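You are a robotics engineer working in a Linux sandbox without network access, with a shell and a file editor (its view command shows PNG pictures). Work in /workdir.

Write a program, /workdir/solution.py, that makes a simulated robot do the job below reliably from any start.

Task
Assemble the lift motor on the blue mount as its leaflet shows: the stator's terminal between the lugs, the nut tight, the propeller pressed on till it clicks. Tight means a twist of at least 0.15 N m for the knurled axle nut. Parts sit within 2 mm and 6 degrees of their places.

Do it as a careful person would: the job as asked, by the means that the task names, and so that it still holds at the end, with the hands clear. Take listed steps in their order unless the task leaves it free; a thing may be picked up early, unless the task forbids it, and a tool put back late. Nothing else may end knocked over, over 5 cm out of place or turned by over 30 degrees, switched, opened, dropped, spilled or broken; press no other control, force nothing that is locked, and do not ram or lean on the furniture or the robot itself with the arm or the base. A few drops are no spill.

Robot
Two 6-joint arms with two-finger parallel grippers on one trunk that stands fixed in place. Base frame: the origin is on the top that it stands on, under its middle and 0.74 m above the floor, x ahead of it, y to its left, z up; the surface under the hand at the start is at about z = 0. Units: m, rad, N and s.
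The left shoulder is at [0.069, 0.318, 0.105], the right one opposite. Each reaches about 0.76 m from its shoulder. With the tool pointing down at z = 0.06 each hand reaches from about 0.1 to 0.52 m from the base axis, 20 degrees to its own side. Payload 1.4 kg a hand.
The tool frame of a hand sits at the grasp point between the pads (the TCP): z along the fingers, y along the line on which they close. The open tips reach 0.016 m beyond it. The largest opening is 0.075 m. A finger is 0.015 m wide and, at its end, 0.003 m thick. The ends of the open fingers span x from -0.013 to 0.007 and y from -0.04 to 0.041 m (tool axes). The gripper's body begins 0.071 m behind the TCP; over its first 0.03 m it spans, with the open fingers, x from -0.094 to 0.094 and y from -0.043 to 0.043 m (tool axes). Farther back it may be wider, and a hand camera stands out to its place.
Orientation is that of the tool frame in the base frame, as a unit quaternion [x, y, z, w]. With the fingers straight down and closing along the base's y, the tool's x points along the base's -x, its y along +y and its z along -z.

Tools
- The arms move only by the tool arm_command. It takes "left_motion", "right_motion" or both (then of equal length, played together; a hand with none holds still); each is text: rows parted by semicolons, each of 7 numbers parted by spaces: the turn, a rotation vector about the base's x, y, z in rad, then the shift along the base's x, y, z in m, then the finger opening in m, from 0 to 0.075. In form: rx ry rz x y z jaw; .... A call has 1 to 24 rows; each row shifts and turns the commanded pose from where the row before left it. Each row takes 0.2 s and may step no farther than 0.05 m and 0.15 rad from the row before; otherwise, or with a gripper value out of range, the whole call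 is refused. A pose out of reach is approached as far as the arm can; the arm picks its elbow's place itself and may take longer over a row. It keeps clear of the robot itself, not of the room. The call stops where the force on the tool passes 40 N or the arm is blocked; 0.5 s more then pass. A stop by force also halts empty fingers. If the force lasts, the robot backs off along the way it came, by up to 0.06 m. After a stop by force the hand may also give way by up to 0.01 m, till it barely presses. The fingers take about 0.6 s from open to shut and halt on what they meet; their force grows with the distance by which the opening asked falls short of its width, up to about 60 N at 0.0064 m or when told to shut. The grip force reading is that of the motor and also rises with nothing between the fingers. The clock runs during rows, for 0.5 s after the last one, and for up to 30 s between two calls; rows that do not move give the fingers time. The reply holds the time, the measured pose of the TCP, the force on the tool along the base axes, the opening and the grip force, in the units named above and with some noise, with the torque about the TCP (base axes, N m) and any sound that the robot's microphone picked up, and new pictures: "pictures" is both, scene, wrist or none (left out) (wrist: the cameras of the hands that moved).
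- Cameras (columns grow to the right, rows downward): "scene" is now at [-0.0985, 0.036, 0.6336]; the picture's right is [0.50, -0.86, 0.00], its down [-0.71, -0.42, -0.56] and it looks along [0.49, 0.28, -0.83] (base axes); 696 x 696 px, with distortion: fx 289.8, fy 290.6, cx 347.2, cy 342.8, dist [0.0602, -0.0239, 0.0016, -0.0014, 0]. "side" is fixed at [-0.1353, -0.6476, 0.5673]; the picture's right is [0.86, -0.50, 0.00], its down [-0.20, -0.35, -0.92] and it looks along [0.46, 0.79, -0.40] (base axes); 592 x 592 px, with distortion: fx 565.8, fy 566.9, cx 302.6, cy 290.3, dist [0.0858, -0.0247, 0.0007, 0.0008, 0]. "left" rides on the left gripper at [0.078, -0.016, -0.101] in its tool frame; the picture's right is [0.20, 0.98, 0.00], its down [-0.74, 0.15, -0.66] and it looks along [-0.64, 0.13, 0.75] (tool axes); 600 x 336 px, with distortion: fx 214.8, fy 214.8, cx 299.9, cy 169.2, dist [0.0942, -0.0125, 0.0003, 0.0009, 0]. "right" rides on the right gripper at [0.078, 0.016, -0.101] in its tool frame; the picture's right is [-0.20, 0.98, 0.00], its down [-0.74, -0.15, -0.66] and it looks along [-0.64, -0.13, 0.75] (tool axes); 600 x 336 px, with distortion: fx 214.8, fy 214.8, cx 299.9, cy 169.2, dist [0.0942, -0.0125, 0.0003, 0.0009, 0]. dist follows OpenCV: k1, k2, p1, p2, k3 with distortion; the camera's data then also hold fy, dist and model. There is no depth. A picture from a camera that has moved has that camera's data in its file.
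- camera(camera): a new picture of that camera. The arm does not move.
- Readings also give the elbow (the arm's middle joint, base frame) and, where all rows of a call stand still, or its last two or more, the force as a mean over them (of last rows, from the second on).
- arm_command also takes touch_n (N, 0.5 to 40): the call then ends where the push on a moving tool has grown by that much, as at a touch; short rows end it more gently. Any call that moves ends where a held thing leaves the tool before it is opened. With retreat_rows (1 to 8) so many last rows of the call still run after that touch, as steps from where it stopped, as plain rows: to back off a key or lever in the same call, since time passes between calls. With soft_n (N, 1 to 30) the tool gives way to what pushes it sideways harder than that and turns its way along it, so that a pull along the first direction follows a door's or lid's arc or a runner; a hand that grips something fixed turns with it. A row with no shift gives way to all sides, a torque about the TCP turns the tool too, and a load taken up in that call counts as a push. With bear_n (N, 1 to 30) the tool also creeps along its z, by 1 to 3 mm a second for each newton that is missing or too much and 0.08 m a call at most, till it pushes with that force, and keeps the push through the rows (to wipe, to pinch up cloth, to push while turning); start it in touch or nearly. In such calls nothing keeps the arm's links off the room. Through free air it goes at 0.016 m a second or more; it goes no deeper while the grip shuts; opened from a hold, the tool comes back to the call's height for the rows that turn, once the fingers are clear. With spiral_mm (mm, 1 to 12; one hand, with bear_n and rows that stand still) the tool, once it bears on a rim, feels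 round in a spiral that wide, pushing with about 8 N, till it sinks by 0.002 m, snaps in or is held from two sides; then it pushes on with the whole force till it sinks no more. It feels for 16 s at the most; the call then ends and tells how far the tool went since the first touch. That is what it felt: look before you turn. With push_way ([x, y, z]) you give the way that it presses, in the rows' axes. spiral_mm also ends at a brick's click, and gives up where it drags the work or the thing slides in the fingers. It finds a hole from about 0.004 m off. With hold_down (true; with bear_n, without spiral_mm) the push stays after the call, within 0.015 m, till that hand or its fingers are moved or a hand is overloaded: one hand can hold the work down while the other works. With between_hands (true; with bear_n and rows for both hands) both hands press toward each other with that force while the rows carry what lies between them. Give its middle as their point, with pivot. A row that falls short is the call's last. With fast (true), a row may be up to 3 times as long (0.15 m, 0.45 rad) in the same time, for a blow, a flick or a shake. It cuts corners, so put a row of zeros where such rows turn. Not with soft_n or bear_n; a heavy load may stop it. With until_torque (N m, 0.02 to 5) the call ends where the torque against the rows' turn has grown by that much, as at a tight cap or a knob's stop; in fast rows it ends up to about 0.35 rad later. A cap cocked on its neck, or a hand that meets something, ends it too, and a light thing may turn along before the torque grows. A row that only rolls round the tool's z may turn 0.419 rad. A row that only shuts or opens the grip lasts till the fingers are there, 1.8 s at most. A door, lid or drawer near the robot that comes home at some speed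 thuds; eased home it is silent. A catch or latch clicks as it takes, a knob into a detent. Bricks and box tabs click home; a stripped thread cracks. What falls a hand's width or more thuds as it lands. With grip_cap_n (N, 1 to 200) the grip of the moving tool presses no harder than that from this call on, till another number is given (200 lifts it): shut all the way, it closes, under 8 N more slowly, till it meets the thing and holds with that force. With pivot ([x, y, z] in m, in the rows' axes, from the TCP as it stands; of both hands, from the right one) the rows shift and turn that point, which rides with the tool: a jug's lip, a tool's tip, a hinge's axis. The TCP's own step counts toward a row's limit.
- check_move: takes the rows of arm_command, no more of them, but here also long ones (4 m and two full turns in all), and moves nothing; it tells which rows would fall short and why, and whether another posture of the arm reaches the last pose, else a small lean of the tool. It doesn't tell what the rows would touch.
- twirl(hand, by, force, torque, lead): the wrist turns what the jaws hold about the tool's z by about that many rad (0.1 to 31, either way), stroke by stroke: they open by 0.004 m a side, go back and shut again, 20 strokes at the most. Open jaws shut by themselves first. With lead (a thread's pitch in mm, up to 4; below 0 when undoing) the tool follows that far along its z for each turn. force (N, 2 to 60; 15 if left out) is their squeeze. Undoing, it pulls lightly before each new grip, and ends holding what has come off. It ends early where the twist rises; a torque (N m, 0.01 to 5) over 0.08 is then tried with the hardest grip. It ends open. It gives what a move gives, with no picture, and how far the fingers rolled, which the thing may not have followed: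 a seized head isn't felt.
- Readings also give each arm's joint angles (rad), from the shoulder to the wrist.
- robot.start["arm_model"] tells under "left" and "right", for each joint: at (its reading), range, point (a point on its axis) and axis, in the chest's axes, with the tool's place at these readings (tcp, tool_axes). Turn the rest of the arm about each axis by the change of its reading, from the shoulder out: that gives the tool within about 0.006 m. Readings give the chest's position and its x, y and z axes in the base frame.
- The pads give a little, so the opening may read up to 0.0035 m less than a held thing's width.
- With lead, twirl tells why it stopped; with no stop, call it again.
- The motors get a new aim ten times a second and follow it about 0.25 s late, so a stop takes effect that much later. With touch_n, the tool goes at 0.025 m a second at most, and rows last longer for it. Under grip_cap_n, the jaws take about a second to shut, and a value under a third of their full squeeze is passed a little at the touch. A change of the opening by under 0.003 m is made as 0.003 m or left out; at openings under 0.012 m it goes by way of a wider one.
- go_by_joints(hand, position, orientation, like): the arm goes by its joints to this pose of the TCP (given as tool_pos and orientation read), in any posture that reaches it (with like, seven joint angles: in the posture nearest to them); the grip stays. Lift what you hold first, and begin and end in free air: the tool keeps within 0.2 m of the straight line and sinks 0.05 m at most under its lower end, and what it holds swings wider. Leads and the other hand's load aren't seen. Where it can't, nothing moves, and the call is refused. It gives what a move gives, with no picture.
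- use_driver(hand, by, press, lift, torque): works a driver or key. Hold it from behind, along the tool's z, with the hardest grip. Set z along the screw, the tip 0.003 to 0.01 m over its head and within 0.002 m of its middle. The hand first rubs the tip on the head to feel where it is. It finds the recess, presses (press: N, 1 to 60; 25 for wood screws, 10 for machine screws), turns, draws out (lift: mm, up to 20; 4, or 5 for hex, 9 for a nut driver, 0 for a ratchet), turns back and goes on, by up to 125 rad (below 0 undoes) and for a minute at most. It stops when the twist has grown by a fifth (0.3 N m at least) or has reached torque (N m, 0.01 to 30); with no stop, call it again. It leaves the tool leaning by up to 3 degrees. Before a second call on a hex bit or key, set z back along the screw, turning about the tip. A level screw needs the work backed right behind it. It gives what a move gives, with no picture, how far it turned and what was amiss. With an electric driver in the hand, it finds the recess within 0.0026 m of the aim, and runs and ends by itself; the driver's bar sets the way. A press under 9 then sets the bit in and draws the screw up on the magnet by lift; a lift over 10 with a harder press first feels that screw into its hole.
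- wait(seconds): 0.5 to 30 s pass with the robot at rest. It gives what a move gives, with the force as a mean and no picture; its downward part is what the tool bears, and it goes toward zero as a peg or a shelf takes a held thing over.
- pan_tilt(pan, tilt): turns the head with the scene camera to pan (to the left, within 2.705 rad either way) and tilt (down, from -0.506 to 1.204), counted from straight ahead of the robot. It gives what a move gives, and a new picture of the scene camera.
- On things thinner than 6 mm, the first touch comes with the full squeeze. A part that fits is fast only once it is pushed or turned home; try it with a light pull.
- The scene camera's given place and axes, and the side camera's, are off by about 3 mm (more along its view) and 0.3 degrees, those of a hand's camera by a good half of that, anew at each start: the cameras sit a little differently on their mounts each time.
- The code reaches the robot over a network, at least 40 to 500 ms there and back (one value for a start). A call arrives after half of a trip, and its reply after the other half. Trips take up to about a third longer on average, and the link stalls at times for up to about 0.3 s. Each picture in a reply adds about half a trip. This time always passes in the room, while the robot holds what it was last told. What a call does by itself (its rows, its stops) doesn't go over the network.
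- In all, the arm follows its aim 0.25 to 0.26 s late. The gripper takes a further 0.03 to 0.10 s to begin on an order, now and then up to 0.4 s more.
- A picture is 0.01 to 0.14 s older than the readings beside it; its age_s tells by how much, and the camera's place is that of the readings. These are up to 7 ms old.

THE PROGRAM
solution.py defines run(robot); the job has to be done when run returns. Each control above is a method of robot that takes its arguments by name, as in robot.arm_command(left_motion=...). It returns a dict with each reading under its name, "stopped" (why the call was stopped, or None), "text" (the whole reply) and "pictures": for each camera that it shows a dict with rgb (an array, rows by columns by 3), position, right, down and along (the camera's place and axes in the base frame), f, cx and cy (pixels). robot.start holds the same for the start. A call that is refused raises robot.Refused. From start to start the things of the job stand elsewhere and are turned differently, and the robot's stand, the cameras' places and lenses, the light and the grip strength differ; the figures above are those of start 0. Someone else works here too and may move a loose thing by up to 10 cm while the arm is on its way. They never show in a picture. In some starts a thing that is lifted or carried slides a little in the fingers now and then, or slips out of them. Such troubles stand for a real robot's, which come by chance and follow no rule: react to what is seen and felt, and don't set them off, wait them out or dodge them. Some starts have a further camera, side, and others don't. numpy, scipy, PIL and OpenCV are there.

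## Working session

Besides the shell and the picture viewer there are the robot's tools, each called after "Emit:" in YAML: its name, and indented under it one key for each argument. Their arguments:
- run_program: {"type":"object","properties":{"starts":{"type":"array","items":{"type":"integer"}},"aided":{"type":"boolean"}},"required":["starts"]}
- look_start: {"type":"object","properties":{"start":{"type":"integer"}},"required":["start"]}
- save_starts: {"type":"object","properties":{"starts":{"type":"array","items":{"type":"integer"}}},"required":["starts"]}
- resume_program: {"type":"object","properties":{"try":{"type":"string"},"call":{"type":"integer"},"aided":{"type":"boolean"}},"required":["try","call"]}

Start 0 reads:
clock: 0.0
left_tool_pos: [0.1881, 0.6288, 0.111]
left_orientation: [-0.005, 1.0, 0.002, -0.004]
left_ft_force: [-0.4, -0.2, 0.9]
left_moment: [-0.01, 0.0, 0.01]
left_finger_gap: 0.075
left_grip_force: 0.1
left_joint angles: [-1.086, 0.387, 0.0, 1.419, 1.337, 1.58, -1.073]
left_elbow: [0.1158, 0.406, 0.35]
right_tool_pos: [0.3979, -0.2948, 0.1249]
right_orientation: [0.003, 1.0, 0.004, -0.007]
right_ft_force: [-0.5, 0.0, 0.5]
right_moment: [0.02, -0.03, -0.01]
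right_finger_gap: 0.075
right_grip_force: 0.0
right_joint angles: [0.009, 0.445, 0.0, 1.283, 1.428, 1.562, 0.016]
right_elbow: [0.1939, -0.2988, 0.3431]
chest position: [-0.0001, -0.0001, 0.1051]
chest axes: [[1.0, 0.0, 0.0], [0.0, 1.0, 0.0], [0.0, 0.0, 1.0]]
head pan, tilt: [0.529, 0.974]
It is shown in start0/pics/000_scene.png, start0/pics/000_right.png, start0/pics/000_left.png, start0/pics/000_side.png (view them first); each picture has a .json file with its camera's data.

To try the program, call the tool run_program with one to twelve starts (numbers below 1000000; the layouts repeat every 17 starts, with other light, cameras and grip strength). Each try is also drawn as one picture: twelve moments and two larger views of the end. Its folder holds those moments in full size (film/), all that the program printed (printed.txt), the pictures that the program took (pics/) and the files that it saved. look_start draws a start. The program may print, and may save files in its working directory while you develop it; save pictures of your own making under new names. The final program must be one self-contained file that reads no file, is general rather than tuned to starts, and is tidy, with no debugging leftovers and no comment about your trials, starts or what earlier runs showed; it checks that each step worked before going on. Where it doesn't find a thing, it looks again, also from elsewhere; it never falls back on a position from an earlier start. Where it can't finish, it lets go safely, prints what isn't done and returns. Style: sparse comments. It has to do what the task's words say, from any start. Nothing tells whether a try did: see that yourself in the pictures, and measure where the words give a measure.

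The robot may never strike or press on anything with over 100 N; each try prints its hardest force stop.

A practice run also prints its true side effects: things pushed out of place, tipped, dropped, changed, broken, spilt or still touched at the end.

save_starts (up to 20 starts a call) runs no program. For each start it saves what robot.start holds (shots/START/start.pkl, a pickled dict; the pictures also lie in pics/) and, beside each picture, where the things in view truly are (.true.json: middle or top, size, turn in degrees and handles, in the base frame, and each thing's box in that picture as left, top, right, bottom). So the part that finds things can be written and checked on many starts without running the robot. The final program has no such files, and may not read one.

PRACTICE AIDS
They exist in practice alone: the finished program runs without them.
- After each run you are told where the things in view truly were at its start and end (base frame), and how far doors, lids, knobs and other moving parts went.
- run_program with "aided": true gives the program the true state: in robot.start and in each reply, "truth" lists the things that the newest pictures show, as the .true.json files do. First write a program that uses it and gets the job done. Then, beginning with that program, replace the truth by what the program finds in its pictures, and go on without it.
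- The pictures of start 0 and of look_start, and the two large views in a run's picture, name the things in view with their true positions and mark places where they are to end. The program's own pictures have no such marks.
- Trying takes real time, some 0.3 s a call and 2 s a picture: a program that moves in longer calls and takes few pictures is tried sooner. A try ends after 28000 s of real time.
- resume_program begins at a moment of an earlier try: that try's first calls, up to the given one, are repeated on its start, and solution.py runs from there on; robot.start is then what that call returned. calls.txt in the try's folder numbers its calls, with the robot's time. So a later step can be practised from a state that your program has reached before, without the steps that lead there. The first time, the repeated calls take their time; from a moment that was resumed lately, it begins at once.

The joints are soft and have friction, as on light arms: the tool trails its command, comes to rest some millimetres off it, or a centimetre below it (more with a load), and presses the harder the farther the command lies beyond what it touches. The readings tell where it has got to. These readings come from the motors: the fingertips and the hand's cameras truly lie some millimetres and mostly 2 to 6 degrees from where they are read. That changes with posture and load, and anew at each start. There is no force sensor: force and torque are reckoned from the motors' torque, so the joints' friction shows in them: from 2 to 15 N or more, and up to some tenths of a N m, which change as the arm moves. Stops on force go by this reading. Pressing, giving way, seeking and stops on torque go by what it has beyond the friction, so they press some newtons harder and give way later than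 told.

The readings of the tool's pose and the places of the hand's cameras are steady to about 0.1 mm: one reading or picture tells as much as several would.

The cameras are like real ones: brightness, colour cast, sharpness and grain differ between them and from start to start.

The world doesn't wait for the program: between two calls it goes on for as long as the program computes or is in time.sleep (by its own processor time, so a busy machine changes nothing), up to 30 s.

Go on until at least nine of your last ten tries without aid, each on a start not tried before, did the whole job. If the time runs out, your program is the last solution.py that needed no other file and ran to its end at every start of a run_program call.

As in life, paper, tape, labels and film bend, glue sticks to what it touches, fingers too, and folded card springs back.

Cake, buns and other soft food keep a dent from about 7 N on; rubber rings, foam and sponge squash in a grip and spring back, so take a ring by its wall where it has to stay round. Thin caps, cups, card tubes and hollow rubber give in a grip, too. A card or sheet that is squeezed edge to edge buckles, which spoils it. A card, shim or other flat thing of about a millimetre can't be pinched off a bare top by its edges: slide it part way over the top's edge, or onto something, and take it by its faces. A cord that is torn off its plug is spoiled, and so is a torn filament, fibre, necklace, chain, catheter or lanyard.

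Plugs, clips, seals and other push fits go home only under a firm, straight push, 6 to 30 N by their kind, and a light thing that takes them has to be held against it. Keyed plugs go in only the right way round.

```bash
cd /workdir; ls -laR . | head -50; for f in start0/pics/*.json; do echo $f; cat $f; echo; done; nproc; python3 -V
```

```text
.:
total 16
drwxr-xr-x  4 agent agent 4096 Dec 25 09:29 .
drwxr-xr-x 22 root  root  4096 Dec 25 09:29 ..
drwxr-xr-x  2 agent agent 4096 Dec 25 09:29 pics
drwxr-xr-x  3 agent agent 4096 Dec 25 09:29 start0

./pics:
total 8
drwxr-xr-x 2 agent agent 4096 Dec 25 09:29 .
drwxr-xr-x 4 agent agent 4096 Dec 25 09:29 ..

./start0:
total 12
drwxr-xr-x 3 agent agent 4096 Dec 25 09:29 .
drwxr-xr-x 4 agent agent 4096 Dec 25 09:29 ..
drwxr-xr-x 2 agent agent 4096 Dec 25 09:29 pics

./start0/pics:
total 1536
drwxr-xr-x 2 agent agent   4096 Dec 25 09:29 .
drwxr-xr-x 3 agent agent   4096 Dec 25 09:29 ..
-rw-r--r-- 1 agent agent    274 Jan  1  1970 000_left.json
-rw-r--r-- 1 agent agent 245790 Jan  1  1970 000_left.png
-rw-r--r-- 1 agent agent    277 Jan  1  1970 000_right.json
-rw-r--r-- 1 agent agent 310137 Jan  1  1970 000_right.png
-rw-r--r-- 1 agent agent    276 Jan  1  1970 000_scene.json
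-rw-r--r-- 1 agent agent 574816 Jan  1  1970 000_scene.png
-rw-r--r-- 1 agent agent    277 Jan  1  1970 000_side.json
-rw-r--r-- 1 agent agent 406271 Jan  1  1970 000_side.png
start0/pics/000_left.json
{"position": [0.1117, 0.6115, 0.213], "right": [-0.2145, 0.9767, 0.0052], "down": [0.7421, 0.1595, 0.6511], "along": [0.6351, 0.1435, -0.759], "f": 214.8, "cx": 299.9, "cy": 169.2, "fy": 214.8, "dist": [0.0942, -0.0125, 0.0003, 0.0009, 0], "model": "radial", "age_s": 0.036}
start0/pics/000_right.json
{"position": [0.3218, -0.2797, 0.2259], "right": [0.2074, 0.9783, 0.0057], "down": [0.7465, -0.162, 0.6455], "along": [0.6323, -0.1297, -0.7637], "f": 214.8, "cx": 299.9, "cy": 169.2, "fy": 214.8, "dist": [0.0942, -0.0125, 0.0003, 0.0009, 0], "model": "radial", "age_s": 0.019}
start0/pics/000_scene.json
{"position": [-0.0985, 0.036, 0.6336], "right": [0.5049, -0.8632, 0.0], "down": [-0.7138, -0.4176, -0.5622], "along": [0.4853, 0.2839, -0.827], "f": 289.8, "cx": 347.2, "cy": 342.8, "fy": 290.6, "dist": [0.0602, -0.0239, 0.0016, -0.0014, 0], "model": "radial", "age_s": 0.044}
start0/pics/000_side.json
{"position": [-0.1353, -0.6476, 0.5673], "right": [0.864, -0.5035, 0.0], "down": [-0.2016, -0.3459, -0.9163], "along": [0.4614, 0.7917, -0.4004], "f": 565.8, "cx": 302.6, "cy": 290.3, "fy": 566.9, "dist": [0.0858, -0.0247, 0.0007, 0.0008, 0], "model": "radial", "age_s": 0.045}
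2
Python 3.13.15
```

View /workdir/start0/pics/000_scene.png

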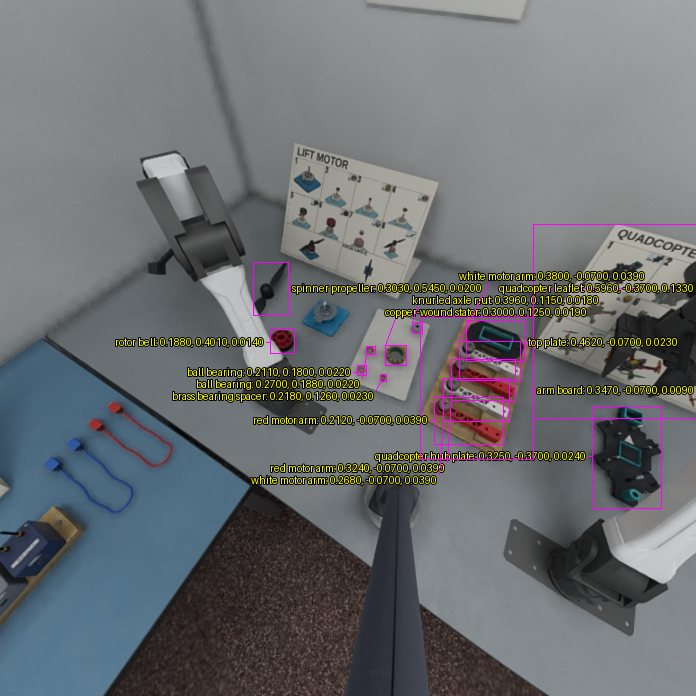

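View /workdir/start0/pics/000_right.png

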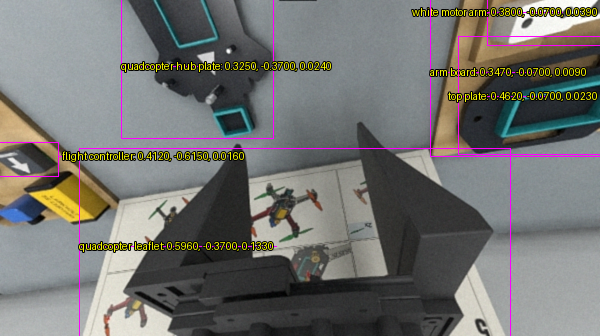

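View /workdir/start0/pics/000_left.png

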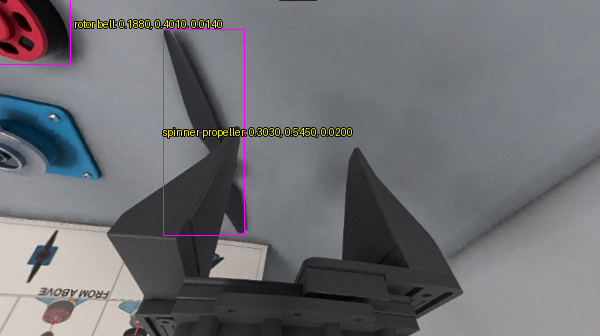

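View /workdir/start0/pics/000_side.png

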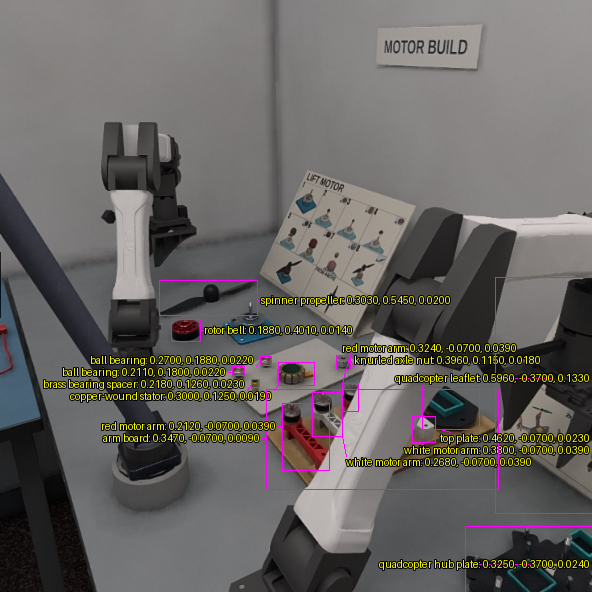

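Emit:
save_starts:
  starts: [0,1,2,3,4,5,6,7,8,9,10,11,12,13,14,15,16]

```text
shots/0: start.pkl, pics/000_scene.true.json, pics/000_right.true.json, pics/000_left.true.json, pics/000_side.true.json
shots/1: start.pkl, pics/000_scene.true.json, pics/000_right.true.json, pics/000_left.true.json, pics/000_side.true.json
shots/2: start.pkl, pics/000_scene.true.json, pics/000_right.true.json, pics/000_left.true.json, pics/000_side.true.json
shots/3: start.pkl, pics/000_scene.true.json, pics/000_right.true.json, pics/000_left.true.json, pics/000_side.true.json
shots/4: start.pkl, pics/000_scene.true.json, pics/000_right.true.json, pics/000_left.true.json, pics/000_side.true.json
shots/5: start.pkl, pics/000_scene.true.json, pics/000_right.true.json, pics/000_left.true.json, pics/000_side.true.json
shots/6: start.pkl, pics/000_scene.true.json, pics/000_right.true.json, pics/000_left.true.json, pics/000_side.true.json
shots/7: start.pkl, pics/000_scene.true.json, pics/000_right.true.json, pics/000_left.true.json, pics/000_side.true.json
shots/8: start.pkl, pics/000_scene.true.json, pics/000_right.true.json, pics/000_left.true.json, pics/000_side.true.json
shots/9: start.pkl, pics/000_scene.true.json, pics/000_right.true.json, pics/000_left.true.json, pics/000_side.true.json
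shots/10: start.pkl, pics/000_scene.true.json, pics/000_right.true.json, pics/000_left.true.json, pics/000_side.true.json
shots/11: start.pkl, pics/000_scene.true.json, pics/000_right.true.json, pics/000_left.true.json, pics/000_side.true.json
shots/12: start.pkl, pics/000_scene.true.json, pics/000_right.true.json, pics/000_left.true.json, pics/000_side.true.json
shots/13: start.pkl, pics/000_scene.true.json, pics/000_right.true.json, pics/000_left.true.json, pics/000_side.true.json
shots/14: start.pkl, pics/000_scene.true.json, pics/000_right.true.json, pics/000_left.true.json, pics/000_side.true.json
shots/15: start.pkl, pics/000_scene.true.json, pics/000_right.true.json, pics/000_left.true.json, pics/000_side.true.json
shots/16: start.pkl, pics/000_scene.true.json, pics/000_right.true.json, pics/000_left.true.json, pics/000_side.true.json
```

```bash
cd /workdir; ls -R shots/0; cat shots/0/pics/000_scene.true.json; echo; python3 -c "
import pickle
s=pickle.load(open('shots/0/start.pkl','rb'))
for k,v in s.items():
    if k=='pictures':
        for c,p in v.items(): print(c,{kk:(vv if kk!='rgb' else vv.shape) for kk,vv in p.items()})
    else: print(k,':',v)
"
```

```text
shots/0:
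pics
start.pkl

shots/0/pics:
000_left.json
000_left.png
000_left.true.json
000_right.json
000_right.png
000_right.true.json
000_scene.json
000_scene.png
000_scene.true.json
000_side.json
000_side.png
000_side.true.json
{"time_s": 0.0, "things": [{"name": "ball bearing", "centre": [0.211, 0.18, 0.022], "size": [0.022, 0.022, 0.007], "yaw": 98.0, "tilt": 0, "foot_top_z": [0.018, 0.025], "box": [357, 365, 366, 375]}, {"name": "ball bearing", "centre": [0.27, 0.188, 0.022], "size": [0.022, 0.022, 0.007], "yaw": 98.0, "tilt": 0, "foot_top_z": [0.018, 0.025], "box": [366, 346, 375, 354]}, {"name": "brass bearing spacer", "centre": [0.218, 0.126, 0.023], "size": [0.014, 0.014, 0.01], "yaw": 98.0, "tilt": 0, "foot_top_z": [0.018, 0.028], "box": [380, 374, 386, 381]}, {"name": "copper-wound stator", "centre": [0.3, 0.125, 0.019], "size": [0.05, 0.066, 0.022], "yaw": 79.0, "tilt": 0, "foot_top_z": [0.008, 0.03], "box": [385, 345, 406, 365]}, {"name": "rotor bell", "centre": [0.188, 0.401, 0.014], "size": [0.058, 0.058, 0.028], "yaw": 139.0, "tilt": 0, "foot_top_z": [0.0, 0.028], "box": [270, 329, 294, 353]}, {"name": "knurled axle nut", "centre": [0.396, 0.115, 0.018], "size": [0.026, 0.026, 0.019], "yaw": 98.0, "tilt": 0, "foot_top_z": [0.008, 0.027], "box": [412, 322, 422, 333]}, {"name": "spinner propeller", "centre": [0.303, 0.545, 0.02], "size": [0.038, 0.28, 0.04], "yaw": -76.0, "tilt": 0, "foot_top_z": [0.0, 0.04], "box": [253, 262, 288, 315]}, {"name": "quadcopter hub plate", "centre": [0.325, -0.37, 0.024], "size": [0.119, 0.205, 0.047], "yaw": -90.0, "tilt": 0, "foot_top_z": [0.0, 0.047], "box": [592, 406, 661, 508]}, {"name": "quadcopter leaflet", "centre": [0.596, -0.37, 0.133], "size": [0.42, 0.193, 0.265], "yaw": -90.0, "tilt": 0, "foot_top_z": [0.0, 0.265], "box":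 [533, 224, 742, 418]}, {"name": "white motor arm", "centre": [0.38, -0.07, 0.039], "size": [0.136, 0.032, 0.062], "yaw": 90.0, "tilt": 0, "foot_top_z": [0.008, 0.07], "box": [459, 341, 520, 380]}, {"name": "arm board", "centre": [0.347, -0.07, 0.009], "size": [0.17, 0.33, 0.018], "yaw": -90.0, "tilt": 0, "foot_top_z": [0.0, 0.019], "box": [420, 317, 533, 459]}, {"name": "top plate", "centre": [0.462, -0.07, 0.023], "size": [0.092, 0.136, 0.014], "yaw": 0.0, "tilt": 0, "foot_top_z": [0.016, 0.03], "box": [466, 320, 524, 361]}, {"name": "red motor arm", "centre": [0.324, -0.07, 0.039], "size": [0.136, 0.032, 0.062], "yaw": 90.0, "tilt": 0, "foot_top_z": [0.008, 0.07], "box": [451, 359, 515, 400]}, {"name": "white motor arm", "centre": [0.268, -0.07, 0.039], "size": [0.136, 0.032, 0.062], "yaw": 90.0, "tilt": 0, "foot_top_z": [0.008, 0.07], "box": [443, 378, 509, 421]}, {"name": "red motor arm", "centre": [0.212, -0.07, 0.039], "size": [0.136, 0.032, 0.062], "yaw": 90.0, "tilt": 0, "foot_top_z": [0.008, 0.07], "box": [434, 397, 503, 444]}, {"name": "flight controller", "centre": [0.412, -0.615, 0.016], "size": [0.032, 0.032, 0.016], "yaw": -90.0, "tilt": 0, "foot_top_z": [0.008, 0.024]}]}
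stopped : None
text : clock: 0.0
left_tool_pos: [0.1881, 0.6288, 0.111]
left_orientation: [-0.005, 1.0, 0.002, -0.004]
left_ft_force: [-0.4, -0.2, 0.9]
left_moment: [-0.01, 0.0, 0.01]
left_finger_gap: 0.075
left_grip_force: 0.1
left_joint angles: [-1.086, 0.387, 0.0, 1.419, 1.337, 1.58, -1.073]
left_elbow: [0.1158, 0.406, 0.35]
right_tool_pos: [0.3979, -0.2948, 0.1249]
right_orientation: [0.003, 1.0, 0.004, -0.007]
right_ft_force: [-0.5, 0.0, 0.5]
right_moment: [0.02, -0.03, -0.01]
right_finger_gap: 0.075
right_grip_force: 0.0
right_joint angles: [0.009, 0.445, 0.0, 1.283, 1.428, 1.562, 0.016]
right_elbow: [0.1939, -0.2988, 0.3431]
chest position: [-0.0001, -0.0001, 0.1051]
chest axes: [[1.0, 0.0, 0.0], [0.0, 1.0, 0.0], [0.0, 0.0, 1.0]]
head pan, tilt: [0.529, 0.974]
clock : 0.0
left_tool_pos : [0.1881, 0.6288, 0.111]
left_orientation : [-0.005, 1.0, 0.002, -0.004]
left_ft_force : [-0.4, -0.2, 0.9]
left_moment : [-0.01, 0.0, 0.01]
left_finger_gap : 0.075
left_grip_force : 0.1
left_joint angles : [-1.086, 0.387, 0.0, 1.419, 1.337, 1.58, -1.073]
left_elbow : [0.1158, 0.406, 0.35]
right_tool_pos : [0.3979, -0.2948, 0.1249]
right_orientation : [0.003, 1.0, 0.004, -0.007]
right_ft_force : [-0.5, 0.0, 0.5]
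right_moment : [0.02, -0.03, -0.01]
right_finger_gap : 0.075
right_grip_force : 0.0
right_joint angles : [0.009, 0.445, 0.0, 1.283, 1.428, 1.562, 0.016]
right_elbow : [0.1939, -0.2988, 0.3431]
chest position : [-0.0001, -0.0001, 0.1051]
chest axes : [[1.0, 0.0, 0.0], [0.0, 1.0, 0.0], [0.0, 0.0, 1.0]]
head pan, tilt : [0.529, 0.974]
scene {'position': array([-0.0985,  0.036 ,  0.6336]), 'right': array([ 0.5049, -0.8632,  0.    ]), 'down': array([-0.7138, -0.4176, -0.5622]), 'along': array([ 0.4853,  0.2839, -0.827 ]), 'f': 289.8, 'cx': 347.2, 'cy': 342.8, 'fy': 290.6, 'dist': array([ 0.0602, -0.0239,  0.0016, -0.0014,  0.    ]), 'model': 'radial', 'age_s': 0.044, 'rgb': (696, 696, 3)}
right {'position': array([ 0.3218, -0.2797,  0.2259]), 'right': array([0.2074, 0.9783, 0.0057]), 'down': array([ 0.7465, -0.162 ,  0.6455]), 'along': array([ 0.6323, -0.1297, -0.7637]), 'f': 214.8, 'cx': 299.9, 'cy': 169.2, 'fy': 214.8, 'dist': array([ 0.0942, -0.0125,  0.0003,  0.0009,  0.    ]), 'model': 'radial', 'age_s': 0.019, 'rgb': (336, 600, 3)}
left {'position': array([0.1117, 0.6115, 0.213 ]), 'right': array([-0.2145,  0.9767,  0.0052]), 'down': array([0.7421, 0.1595, 0.6511]), 'along': array([ 0.6351,  0.1435, -0.759 ]), 'f': 214.8, 'cx': 299.9, 'cy': 169.2, 'fy': 214.8, 'dist': array([ 0.0942, -0.0125,  0.0003,  0.0009,  0.    ]), 'model': 'radial', 'age_s': 0.036, 'rgb': (336, 600, 3)}
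side {'position': array([-0.1353, -0.6476,  0.5673]), 'right': array([ 0.864 , -0.5035,  0.    ]), 'down': array([-0.2016, -0.3459, -0.9163]), 'along': array([ 0.4614,  0.7917, -0.4004]), 'f': 565.8, 'cx': 302.6, 'cy': 290.3, 'fy': 566.9, 'dist': array([ 0.0858, -0.0247,  0.0007,  0.0008,  0.    ]), 'model': 'radial', 'age_s': 0.045, 'rgb': (592, 592, 3)}
arm_model : {'left': {'at': [-1.08542, 0.38676, 0.0, 1.41878, 1.33675, 1.57987, -1.07425], 'range': [[-2.58309, 3.01942], [-1.53589, 2.05949], [0.0, 0.0], [0.03491, 3.05433], [-1.53589, 1.53589], [0.03491, 3.10669], [-2.05949, 2.05949]], 'point': [[0.06, 0.3, -0.0409], [0.0694, 0.3177, 0.0], [0.0694, 0.3177, 0.0], [0.1158, 0.4058, 0.2445], [0.2335, 0.6288, 0.2459], [0.2519, 0.6638, 0.1719], [0.2332, 0.6289, 0.1366]], 'axis': [[0.0, 0.0, -1.0], [-0.8845, 0.4666, 0.0], [0.0, 0.0, 0.0], [-0.8845, 0.4666, 0.0], [-0.8845, 0.4666, 0.0], [0.4666, 0.8845, -0.0007], [0.0083, -0.0036, 1.0]], 'slides': [False, False, False, False, False, False, False], 'tcp': [0.1881, 0.6289, 0.006], 'tool_axes': [[-0.9999, -0.0112, 0.0082], [-0.0111, 0.9999, 0.0037], [-0.0083, 0.0036, -1.0]]}, 'right': {'at': [0.0096, 0.44506, 0.0, 1.28229, 1.42733, 1.56155, 0.01484], 'range': [[-2.58309, 3.01942], [-1.53589, 2.05949], [0.0, 0.0], [0.03491, 3.05433], [-1.53589, 1.53589], [0.03491, 3.10669], [-2.05949, 2.05949]], 'point': [[0.06, -0.3, -0.0409], [0.08, -0.2998, 0.0], [0.08, -0.2998, 0.0], [0.1937, -0.2987, 0.2383], [0.445, -0.2963, 0.2594], [0.4835, -0.296, 0.1849], [0.4436, -0.296, 0.1501]], 'axis': [[0.0, 0.0, 1.0], [-0.0096, 1.0, 0.0], [0.0, 0.0, 0.0], [-0.0096, 1.0, 0.0], [-0.0096, 1.0, 0.0], [-0.9999, -0.0096, 0.0131], [-0.0132, 0.0092, -0.9999]], 'slides': [False, False, False, False, False, False, False], 'tcp': [0.3979, -0.2946, 0.0197], 'tool_axes':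 [[-0.9999, 0.0053, 0.0132], [0.0054, 0.9999, 0.0091], [-0.0132, 0.0092, -0.9999]]}}
```

View /workdir/shots/0/pics/000_scene.png

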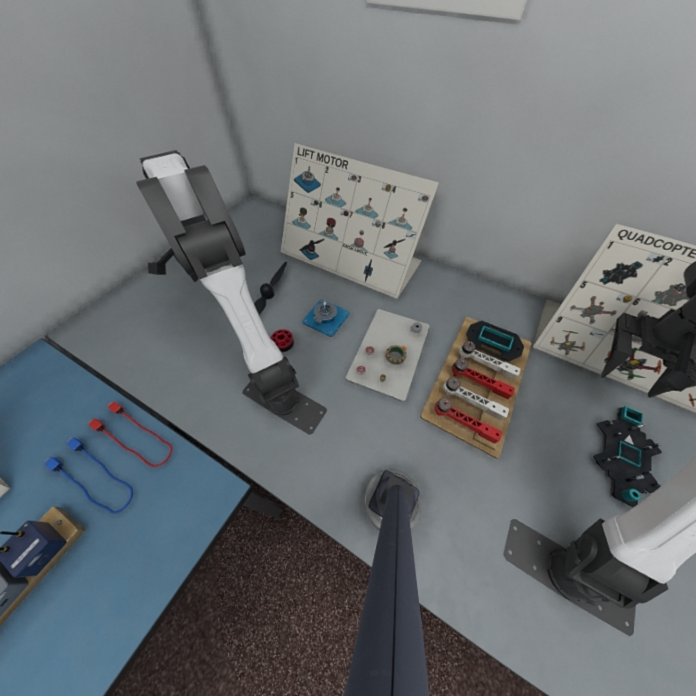

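```bash
cd /workdir; python3 -c "
import json,pickle,glob
for i in range(17):
    s=pickle.load(open(f'shots/{i}/start.pkl','rb'))
    print('==',i, list(s['pictures']), s['left_tool_pos'], s['right_tool_pos'], s['head pan, tilt'], s['pictures']['scene']['position'], s['chest position'], s['arm_model']['left']['point'][0])
    t=json.load(open(f'shots/{i}/pics/000_scene.true.json'))
    for th in t['things']:
        if any(k in th['name'] for k in ['bearing','stator','bell','nut','propeller','mount','lift','pad','tray']):
            print('   ',th['name'],th['centre'],th['size'],th['yaw'],th['tilt'])
"
python3 -c "
from PIL import Image
ims=[Image.open(f'/workdir/shots/{i}/pics/000_scene.png').convert('RGB') for i in range(17)]
print([im.size for im in ims])
for k in range(2):
    W=Image.new('RGB',(1500,1500))
    for j,im in enumerate(ims[k*9:k*9+9]):
        w,h=im.size
        W.paste(im.crop((w//2-250,h//2-280,w//2+250,h//2+220)),(j%3*500,j//3*500))
    W.save(f'/workdir/pics/m{k}.png')
"
```

```text
== 0 ['scene', 'right', 'left', 'side'] [0.1881, 0.6288, 0.111] [0.3979, -0.2948, 0.1249] [0.529, 0.974] [-0.0985  0.036   0.6336] [-0.0001, -0.0001, 0.1051] [0.06, 0.3, -0.0409]
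    ball bearing [0.211, 0.18, 0.022] [0.022, 0.022, 0.007] 98.0 0
    ball bearing [0.27, 0.188, 0.022] [0.022, 0.022, 0.007] 98.0 0
    brass bearing spacer [0.218, 0.126, 0.023] [0.014, 0.014, 0.01] 98.0 0
    copper-wound stator [0.3, 0.125, 0.019] [0.05, 0.066, 0.022] 79.0 0
    rotor bell [0.188, 0.401, 0.014] [0.058, 0.058, 0.028] 139.0 0
    knurled axle nut [0.396, 0.115, 0.018] [0.026, 0.026, 0.019] 98.0 0
    spinner propeller [0.303, 0.545, 0.02] [0.038, 0.28, 0.04] -76.0 0
== 1 ['scene', 'right', 'left', 'side'] [0.3965, 0.294, 0.1177] [0.3981, -0.2945, 0.1252] [0.134, 0.972] [-0.0893  0.0095  0.6338] [-0.0001, 0.0, 0.105] [0.06, 0.3, -0.0409]
    ball bearing [0.235, -0.082, 0.022] [0.022, 0.022, 0.007] 69.0 0
    ball bearing [0.292, -0.103, 0.022] [0.022, 0.022, 0.007] 69.0 0
    brass bearing spacer [0.216, -0.134, 0.023] [0.014, 0.014, 0.01] 69.0 0
    copper-wound stator [0.28, -0.181, 0.019] [0.05, 0.066, 0.022] -111.0 0
    rotor bell [0.434, -0.067, 0.014] [0.058, 0.058, 0.028] -126.0 0
    knurled axle nut [0.363, -0.202, 0.018] [0.026, 0.026, 0.019] -50.0 0
    spinner propeller [0.348, 0.217, 0.02] [0.038, 0.28, 0.04] 49.0 0
    lift motor leaflet [0.612, 0.005, 0.133] [0.42, 0.193, 0.265] -92.0 0
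== 2 ['scene', 'right', 'left', 'side'] [0.3972, 0.294, 0.1171] [0.3974, -0.2947, 0.1245] [0.642, 0.998] [-0.1041  0.0418  0.6319] [0.0, -0.0, 0.105] [0.06, 0.3, -0.0409]
    ball bearing [0.206, 0.204, 0.022] [0.022, 0.022, 0.007] 62.0 0
    ball bearing [0.259, 0.176, 0.022] [0.022, 0.022, 0.007] 62.0 0
    brass bearing spacer [0.181, 0.156, 0.023] [0.014, 0.014, 0.01] 62.0 0
    copper-wound stator [0.248, 0.108, 0.019] [0.05, 0.066, 0.022] 60.0 0
    rotor bell [0.113, 0.04, 0.014] [0.058, 0.058, 0.028] -107.0 0
    knurled axle nut [0.352, 0.089, 0.018] [0.026, 0.026, 0.019] -149.0 0
    spinner propeller [0.318, 0.389, 0.02] [0.038, 0.28, 0.04] 54.0 0
    lift motor leaflet [0.579, 0.343, 0.133] [0.42, 0.193, 0.265] -88.0 0
== 3 ['scene', 'right', 'left', 'side'] [0.3967, 0.2937, 0.1175] [0.3981, -0.2946, 0.1254] [0.195, 1.152] [-0.1016  0.0115  0.622 ] [0.0, -0.0001, 0.105] [0.06, 0.3, -0.0409]
    ball bearing [0.307, -0.085, 0.022] [0.022, 0.022, 0.007] 93.0 0
    ball bearing [0.367, -0.083, 0.022] [0.022, 0.022, 0.007] 93.0 0
    brass bearing spacer [0.31, -0.14, 0.023] [0.014, 0.014, 0.01] 93.0 0
    copper-wound stator [0.388, -0.159, 0.019] [0.05, 0.066, 0.022] -87.0 0
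    rotor bell [0.194, -0.111, 0.014] [0.058, 0.058, 0.028] -178.0 0
    knurled axle nut [0.486, -0.167, 0.018] [0.026, 0.026, 0.019] 93.0 0
    spinner propeller [0.241, 0.139, 0.02] [0.038, 0.28, 0.04] -66.0 0
    lift motor leaflet [0.64, 0.013, 0.133] [0.42, 0.193, 0.265] -91.0 0
== 4 ['scene', 'right', 'left', 'side'] [0.3974, 0.2934, 0.1181] [0.3977, -0.2946, 0.1258] [0.103, 0.789] [-0.0792  0.0083  0.6478] [-0.0002, 0.0001, 0.1051] [0.06, 0.3, -0.0409]
    ball bearing [0.259, -0.103, 0.022] [0.022, 0.022, 0.007] 95.0 0
    ball bearing [0.318, -0.097, 0.022] [0.022, 0.022, 0.007] 95.0 0
    brass bearing spacer [0.264, -0.158, 0.023] [0.014, 0.014, 0.01] 95.0 0
    copper-wound stator [0.359, -0.187, 0.019] [0.05, 0.066, 0.022] 96.0 0
    rotor bell [0.493, -0.141, 0.019] [0.058, 0.058, 0.028] -3.0 10
    knurled axle nut [0.42, -0.163, 0.018] [0.026, 0.026, 0.019] 6.0 0
    spinner propeller [0.427, 0.141, 0.02] [0.038, 0.28, 0.04] -151.0 0
    lift motor leaflet [0.64, 0.038, 0.133] [0.42, 0.193, 0.265] -90.0 0
== 5 ['scene', 'right', 'left', 'side'] [0.3972, 0.2948, 0.1169] [0.3974, -0.2946, 0.1249] [0.548, 1.098] [-0.106   0.033   0.6253] [-0.0002, -0.0001, 0.1052] [0.06, 0.3, -0.0409]
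    ball bearing [0.13, 0.178, 0.022] [0.022, 0.022, 0.007] 75.0 0
    ball bearing [0.188, 0.163, 0.022] [0.022, 0.022, 0.007] 75.0 0
    brass bearing spacer [0.116, 0.125, 0.023] [0.014, 0.014, 0.01] 75.0 0
    copper-wound stator [0.174, 0.083, 0.019] [0.05, 0.066, 0.022] 160.0 0
    rotor bell [0.322, 0.175, 0.019] [0.058, 0.058, 0.028] 40.0 11
    knurled axle nut [0.301, 0.056, 0.018] [0.026, 0.026, 0.019] -24.0 0
    spinner propeller [0.269, 0.403, 0.02] [0.038, 0.28, 0.04] -119.0 0
    lift motor leaflet [0.527, 0.217, 0.133] [0.42, 0.193, 0.265] -91.0 0
== 6 ['scene', 'right', 'left', 'side'] [0.3978, 0.2939, 0.1171] [0.3974, -0.2957, 0.1251] [0.175, 0.988] [-0.0907  0.0123  0.6326] [-0.0001, -0.0, 0.1052] [0.06, 0.3, -0.0409]
    ball bearing [0.307, -0.091, 0.022] [0.022, 0.022, 0.007] 84.0 0
    ball bearing [0.367, -0.098, 0.022] [0.022, 0.022, 0.007] 84.0 0
    brass bearing spacer [0.302, -0.146, 0.023] [0.014, 0.014, 0.01] 84.0 0
    copper-wound stator [0.376, -0.176, 0.019] [0.05, 0.066, 0.022] -96.0 0
    rotor bell [0.263, -0.204, 0.02] [0.058, 0.058, 0.028] 118.0 13
    knurled axle nut [0.472, -0.199, 0.018] [0.026, 0.026, 0.019] 84.0 0
    spinner propeller [0.337, 0.224, 0.02] [0.038, 0.28, 0.04] -55.0 0
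    lift motor leaflet [0.643, 0.025, 0.133] [0.42, 0.193, 0.265] -89.0 0
== 7 ['scene', 'right', 'left', 'side'] [0.3972, 0.2937, 0.1179] [0.398, -0.2948, 0.1247] [0.501, 1.031] [-0.1007  0.0324  0.6296] [-0.0001, 0.0001, 0.1049] [0.06, 0.3, -0.0409]
    ball bearing [0.192, 0.167, 0.022] [0.022, 0.022, 0.007] 85.0 0
    ball bearing [0.252, 0.162, 0.022] [0.022, 0.022, 0.007] 85.0 0
    brass bearing spacer [0.188, 0.112, 0.023] [0.014, 0.014, 0.01] 85.0 0
    copper-wound stator [0.263, 0.084, 0.019] [0.05, 0.066, 0.022] -95.0 0
    rotor bell [0.324, 0.237, 0.018] [0.058, 0.058, 0.028] 147.0 9
    knurled axle nut [0.375, 0.052, 0.018] [0.026, 0.026, 0.019] 105.0 0
    spinner propeller [0.225, 0.443, 0.02] [0.038, 0.28, 0.04] -6.0 0
    lift motor leaflet [0.565, 0.244, 0.133] [0.42, 0.193, 0.265] -98.0 0
== 8 ['scene', 'right', 'left', 'side'] [0.3952, 0.2941, 0.1184] [0.3972, -0.294, 0.1251] [-0.014, 0.929] [-0.0861 -0.0011  0.6369] [-0.0001, 0.0001, 0.1048] [0.06, 0.3, -0.0409]
    ball bearing [0.301, -0.105, 0.022] [0.022, 0.022, 0.007] 104.0 0
    ball bearing [0.359, -0.091, 0.022] [0.022, 0.022, 0.007] 104.0 0
    brass bearing spacer [0.314, -0.159, 0.023] [0.014, 0.014, 0.01] 104.0 0
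    copper-wound stator [0.394, -0.161, 0.019] [0.05, 0.066, 0.022] -76.0 0
    rotor bell [0.212, -0.003, 0.014] [0.058, 0.058, 0.028] 10.0 0
    knurled axle nut [0.492, -0.149, 0.018] [0.026, 0.026, 0.019] 104.0 0
    spinner propeller [0.319, 0.183, 0.02] [0.038, 0.28, 0.04] 132.0 0
    lift motor leaflet [0.646, 0.05, 0.133] [0.42, 0.193, 0.265] -90.0 0
== 9 ['scene', 'right', 'left', 'side'] [0.3977, 0.2939, 0.117] [0.3982, -0.2946, 0.1247] [0.222, 0.894] [-0.086   0.0167  0.6395] [0.0, -0.0, 0.1051] [0.06, 0.3, -0.0409]
    ball bearing [0.123, 0.118, 0.022] [0.022, 0.022, 0.007] 98.0 0
    ball bearing [0.183, 0.126, 0.022] [0.022, 0.022, 0.007] 98.0 0
    brass bearing spacer [0.13, 0.064, 0.023] [0.014, 0.014, 0.01] 98.0 0
    copper-wound stator [0.21, 0.052, 0.019] [0.05, 0.066, 0.022] -82.0 0
    rotor bell [0.14, -0.012, 0.02] [0.058, 0.058, 0.028] -81.0 12
    knurled axle nut [0.308, 0.052, 0.018] [0.026, 0.026, 0.019] 98.0 0
    spinner propeller [0.282, 0.323, 0.021] [0.038, 0.28, 0.04] -74.0 2
    lift motor leaflet [0.544, 0.234, 0.133] [0.42, 0.193, 0.265] -90.0 0
== 10 ['scene', 'right', 'left', 'side'] [0.3978, 0.2939, 0.1181] [0.3978, -0.2948, 0.1259] [0.028, 1.075] [-0.0952  0.0018  0.6267] [0.0, 0.0, 0.1049] [0.06, 0.3, -0.0409]
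    ball bearing [0.314, -0.105, 0.022] [0.022, 0.022, 0.007] 91.0 0
    ball bearing [0.374, -0.105, 0.022] [0.022, 0.022, 0.007] 91.0 0
    brass bearing spacer [0.314, -0.16, 0.023] [0.014, 0.014, 0.01] 91.0 0
    copper-wound stator [0.392, -0.182, 0.019] [0.05, 0.066, 0.022] -89.0 0
    rotor bell [0.101, -0.023, 0.014] [0.058, 0.058, 0.028] 128.0 0
    knurled axle nut [0.483, -0.158, 0.018] [0.026, 0.026, 0.019] 80.0 0
    spinner propeller [0.367, 0.176, 0.02] [0.038, 0.28, 0.04] -15.0 0
    lift motor leaflet [0.646, 0.05, 0.133] [0.42, 0.193, 0.265] -90.0 0
== 11 ['scene', 'right', 'left', 'side'] [0.3972, 0.2939, 0.1171] [0.3979, -0.2949, 0.1248] [0.579, 0.916] [-0.0976  0.0408  0.6378] [0.0001, 0.0, 0.105] [0.06, 0.3, -0.0409]
    ball bearing [0.199, 0.206, 0.022] [0.022, 0.022, 0.007] 95.0 0
    ball bearing [0.259, 0.211, 0.022] [0.022, 0.022, 0.007] 95.0 0
    brass bearing spacer [0.204, 0.151, 0.023] [0.014, 0.014, 0.01] 95.0 0
    copper-wound stator [0.282, 0.136, 0.019] [0.05, 0.066, 0.022] -85.0 0
    rotor bell [0.185, 0.086, 0.021] [0.058, 0.058, 0.028] -152.0 14
    knurled axle nut [0.38, 0.154, 0.018] [0.026, 0.026, 0.019] -167.0 0
    spinner propeller [0.26, 0.468, 0.02] [0.038, 0.28, 0.04] 131.0 0
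    lift motor leaflet [0.542, 0.33, 0.133] [0.42, 0.193, 0.265] -92.0 0
== 12 ['scene', 'right', 'left', 'side'] [0.3975, 0.2937, 0.1194] [0.3974, -0.2943, 0.1244] [0.225, 0.949] [-0.0891  0.0162  0.6354] [0.0, -0.0, 0.105] [0.06, 0.3, -0.0409]
    ball bearing [0.202, -0.022, 0.022] [0.022, 0.022, 0.007] 66.0 0
    ball bearing [0.257, -0.046, 0.022] [0.022, 0.022, 0.007] 66.0 0
    brass bearing spacer [0.18, -0.072, 0.023] [0.014, 0.014, 0.01] 66.0 0
    copper-wound stator [0.27, -0.152, 0.019] [0.05, 0.066, 0.022] -171.0 0
    rotor bell [0.386, -0.065, 0.021] [0.058, 0.058, 0.028] 3.0 15
    knurled axle nut [0.352, -0.159, 0.018] [0.026, 0.026, 0.019] -110.0 0
    spinner propeller [0.372, 0.173, 0.02] [0.038, 0.28, 0.04] 160.0 1
    lift motor leaflet [0.63, -0.032, 0.133] [0.42, 0.193, 0.265] -87.0 0
== 13 ['scene', 'right', 'left', 'side'] [0.3975, 0.2947, 0.1176] [0.3978, -0.2951, 0.125] [-0.094, 1.079] [-0.0957 -0.0061  0.6265] [-0.0001, 0.0, 0.105] [0.06, 0.3, -0.0409]
    ball bearing [0.273, -0.097, 0.022] [0.022, 0.022, 0.007] 72.0 0
    ball bearing [0.33, -0.115, 0.022] [0.022, 0.022, 0.007] 72.0 0
    brass bearing spacer [0.256, -0.15, 0.023] [0.014, 0.014, 0.01] 72.0 0
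    copper-wound stator [0.354, -0.213, 0.019] [0.05, 0.066, 0.022] 151.0 0
    rotor bell [0.101, -0.148, 0.014] [0.058, 0.058, 0.028] 122.0 0
    knurled axle nut [0.412, -0.236, 0.018] [0.026, 0.026, 0.019] 72.0 0
    spinner propeller [0.263, 0.176, 0.02] [0.038, 0.28, 0.04] 82.0 0
    lift motor leaflet [0.596, 0.0, 0.133] [0.42, 0.193, 0.265] -90.0 0
== 14 ['scene', 'right', 'left', 'side'] [0.3979, 0.2939, 0.1173] [0.3974, -0.295, 0.1246] [0.003, 0.813] [-8.000e-02  2.000e-04  6.458e-01] [0.0, 0.0, 0.105] [0.06, 0.3, -0.0409]
    ball bearing [0.182, -0.076, 0.022] [0.022, 0.022, 0.007] 92.0 0
    ball bearing [0.242, -0.074, 0.022] [0.022, 0.022, 0.007] 92.0 0
    brass bearing spacer [0.184, -0.131, 0.023] [0.014, 0.014, 0.01] 92.0 0
    copper-wound stator [0.262, -0.15, 0.019] [0.05, 0.066, 0.022] -88.0 0
    rotor bell [0.509, -0.137, 0.014] [0.058, 0.058, 0.028] -65.0 0
    knurled axle nut [0.348, -0.116, 0.018] [0.026, 0.026, 0.019] 61.0 0
    spinner propeller [0.322, 0.2, 0.02] [0.038, 0.28, 0.04] 120.0 0
    lift motor leaflet [0.647, 0.163, 0.133] [0.42, 0.193, 0.265] -91.0 0
== 15 ['scene', 'right', 'left', 'side'] [0.397, 0.2939, 0.1177] [0.3978, -0.2939, 0.125] [0.101, 0.962] [-0.0883  0.0072  0.6345] [-0.0, 0.0001, 0.1051] [0.06, 0.3, -0.0409]
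    ball bearing [0.291, -0.095, 0.022] [0.022, 0.022, 0.007] 95.0 0
    ball bearing [0.351, -0.09, 0.022] [0.022, 0.022, 0.007] 95.0 0
    brass bearing spacer [0.296, -0.15, 0.023] [0.014, 0.014, 0.01] 95.0 0
    copper-wound stator [0.375, -0.165, 0.019] [0.05, 0.066, 0.022] -85.0 0
    rotor bell [0.115, -0.103, 0.014] [0.058, 0.058, 0.028] -39.0 0
    knurled axle nut [0.479, -0.149, 0.018] [0.026, 0.026, 0.019] 161.0 0
    spinner propeller [0.315, 0.205, 0.02] [0.038, 0.28, 0.04] -110.0 0
    lift motor leaflet [0.637, 0.019, 0.133] [0.42, 0.193, 0.265] -89.0 0
== 16 ['scene', 'right', 'left', 'side'] [0.3976, 0.2947, 0.1173] [0.3975, -0.2951, 0.1253] [0.724, 0.895] [-0.1033  0.0502  0.6394] [0.0, 0.0, 0.1047] [0.06, 0.3, -0.0409]
    ball bearing [0.165, 0.244, 0.022] [0.022, 0.022, 0.007] 85.0 0
    ball bearing [0.225, 0.239, 0.022] [0.022, 0.022, 0.007] 85.0 0
    brass bearing spacer [0.161, 0.189, 0.023] [0.014, 0.014, 0.01] 85.0 0
    copper-wound stator [0.236, 0.161, 0.019] [0.05, 0.066, 0.022] -95.0 0
    rotor bell [0.338, 0.398, 0.018] [0.058, 0.058, 0.028] -59.0 7
    knurled axle nut [0.332, 0.14, 0.018] [0.026, 0.026, 0.019] 85.0 0
    spinner propeller [0.22, 0.511, 0.02] [0.038, 0.28, 0.04] -98.0 0
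    lift motor leaflet [0.539, 0.375, 0.133] [0.42, 0.193, 0.265] -90.0 0
[(696, 696), (696, 696), (696, 696), (696, 696), (696, 696), (696, 696), (696, 696), (696, 696), (696, 696), (696, 696), (696, 696), (696, 696), (696, 696), (696, 696), (696, 696), (696, 696), (696, 696)]
```

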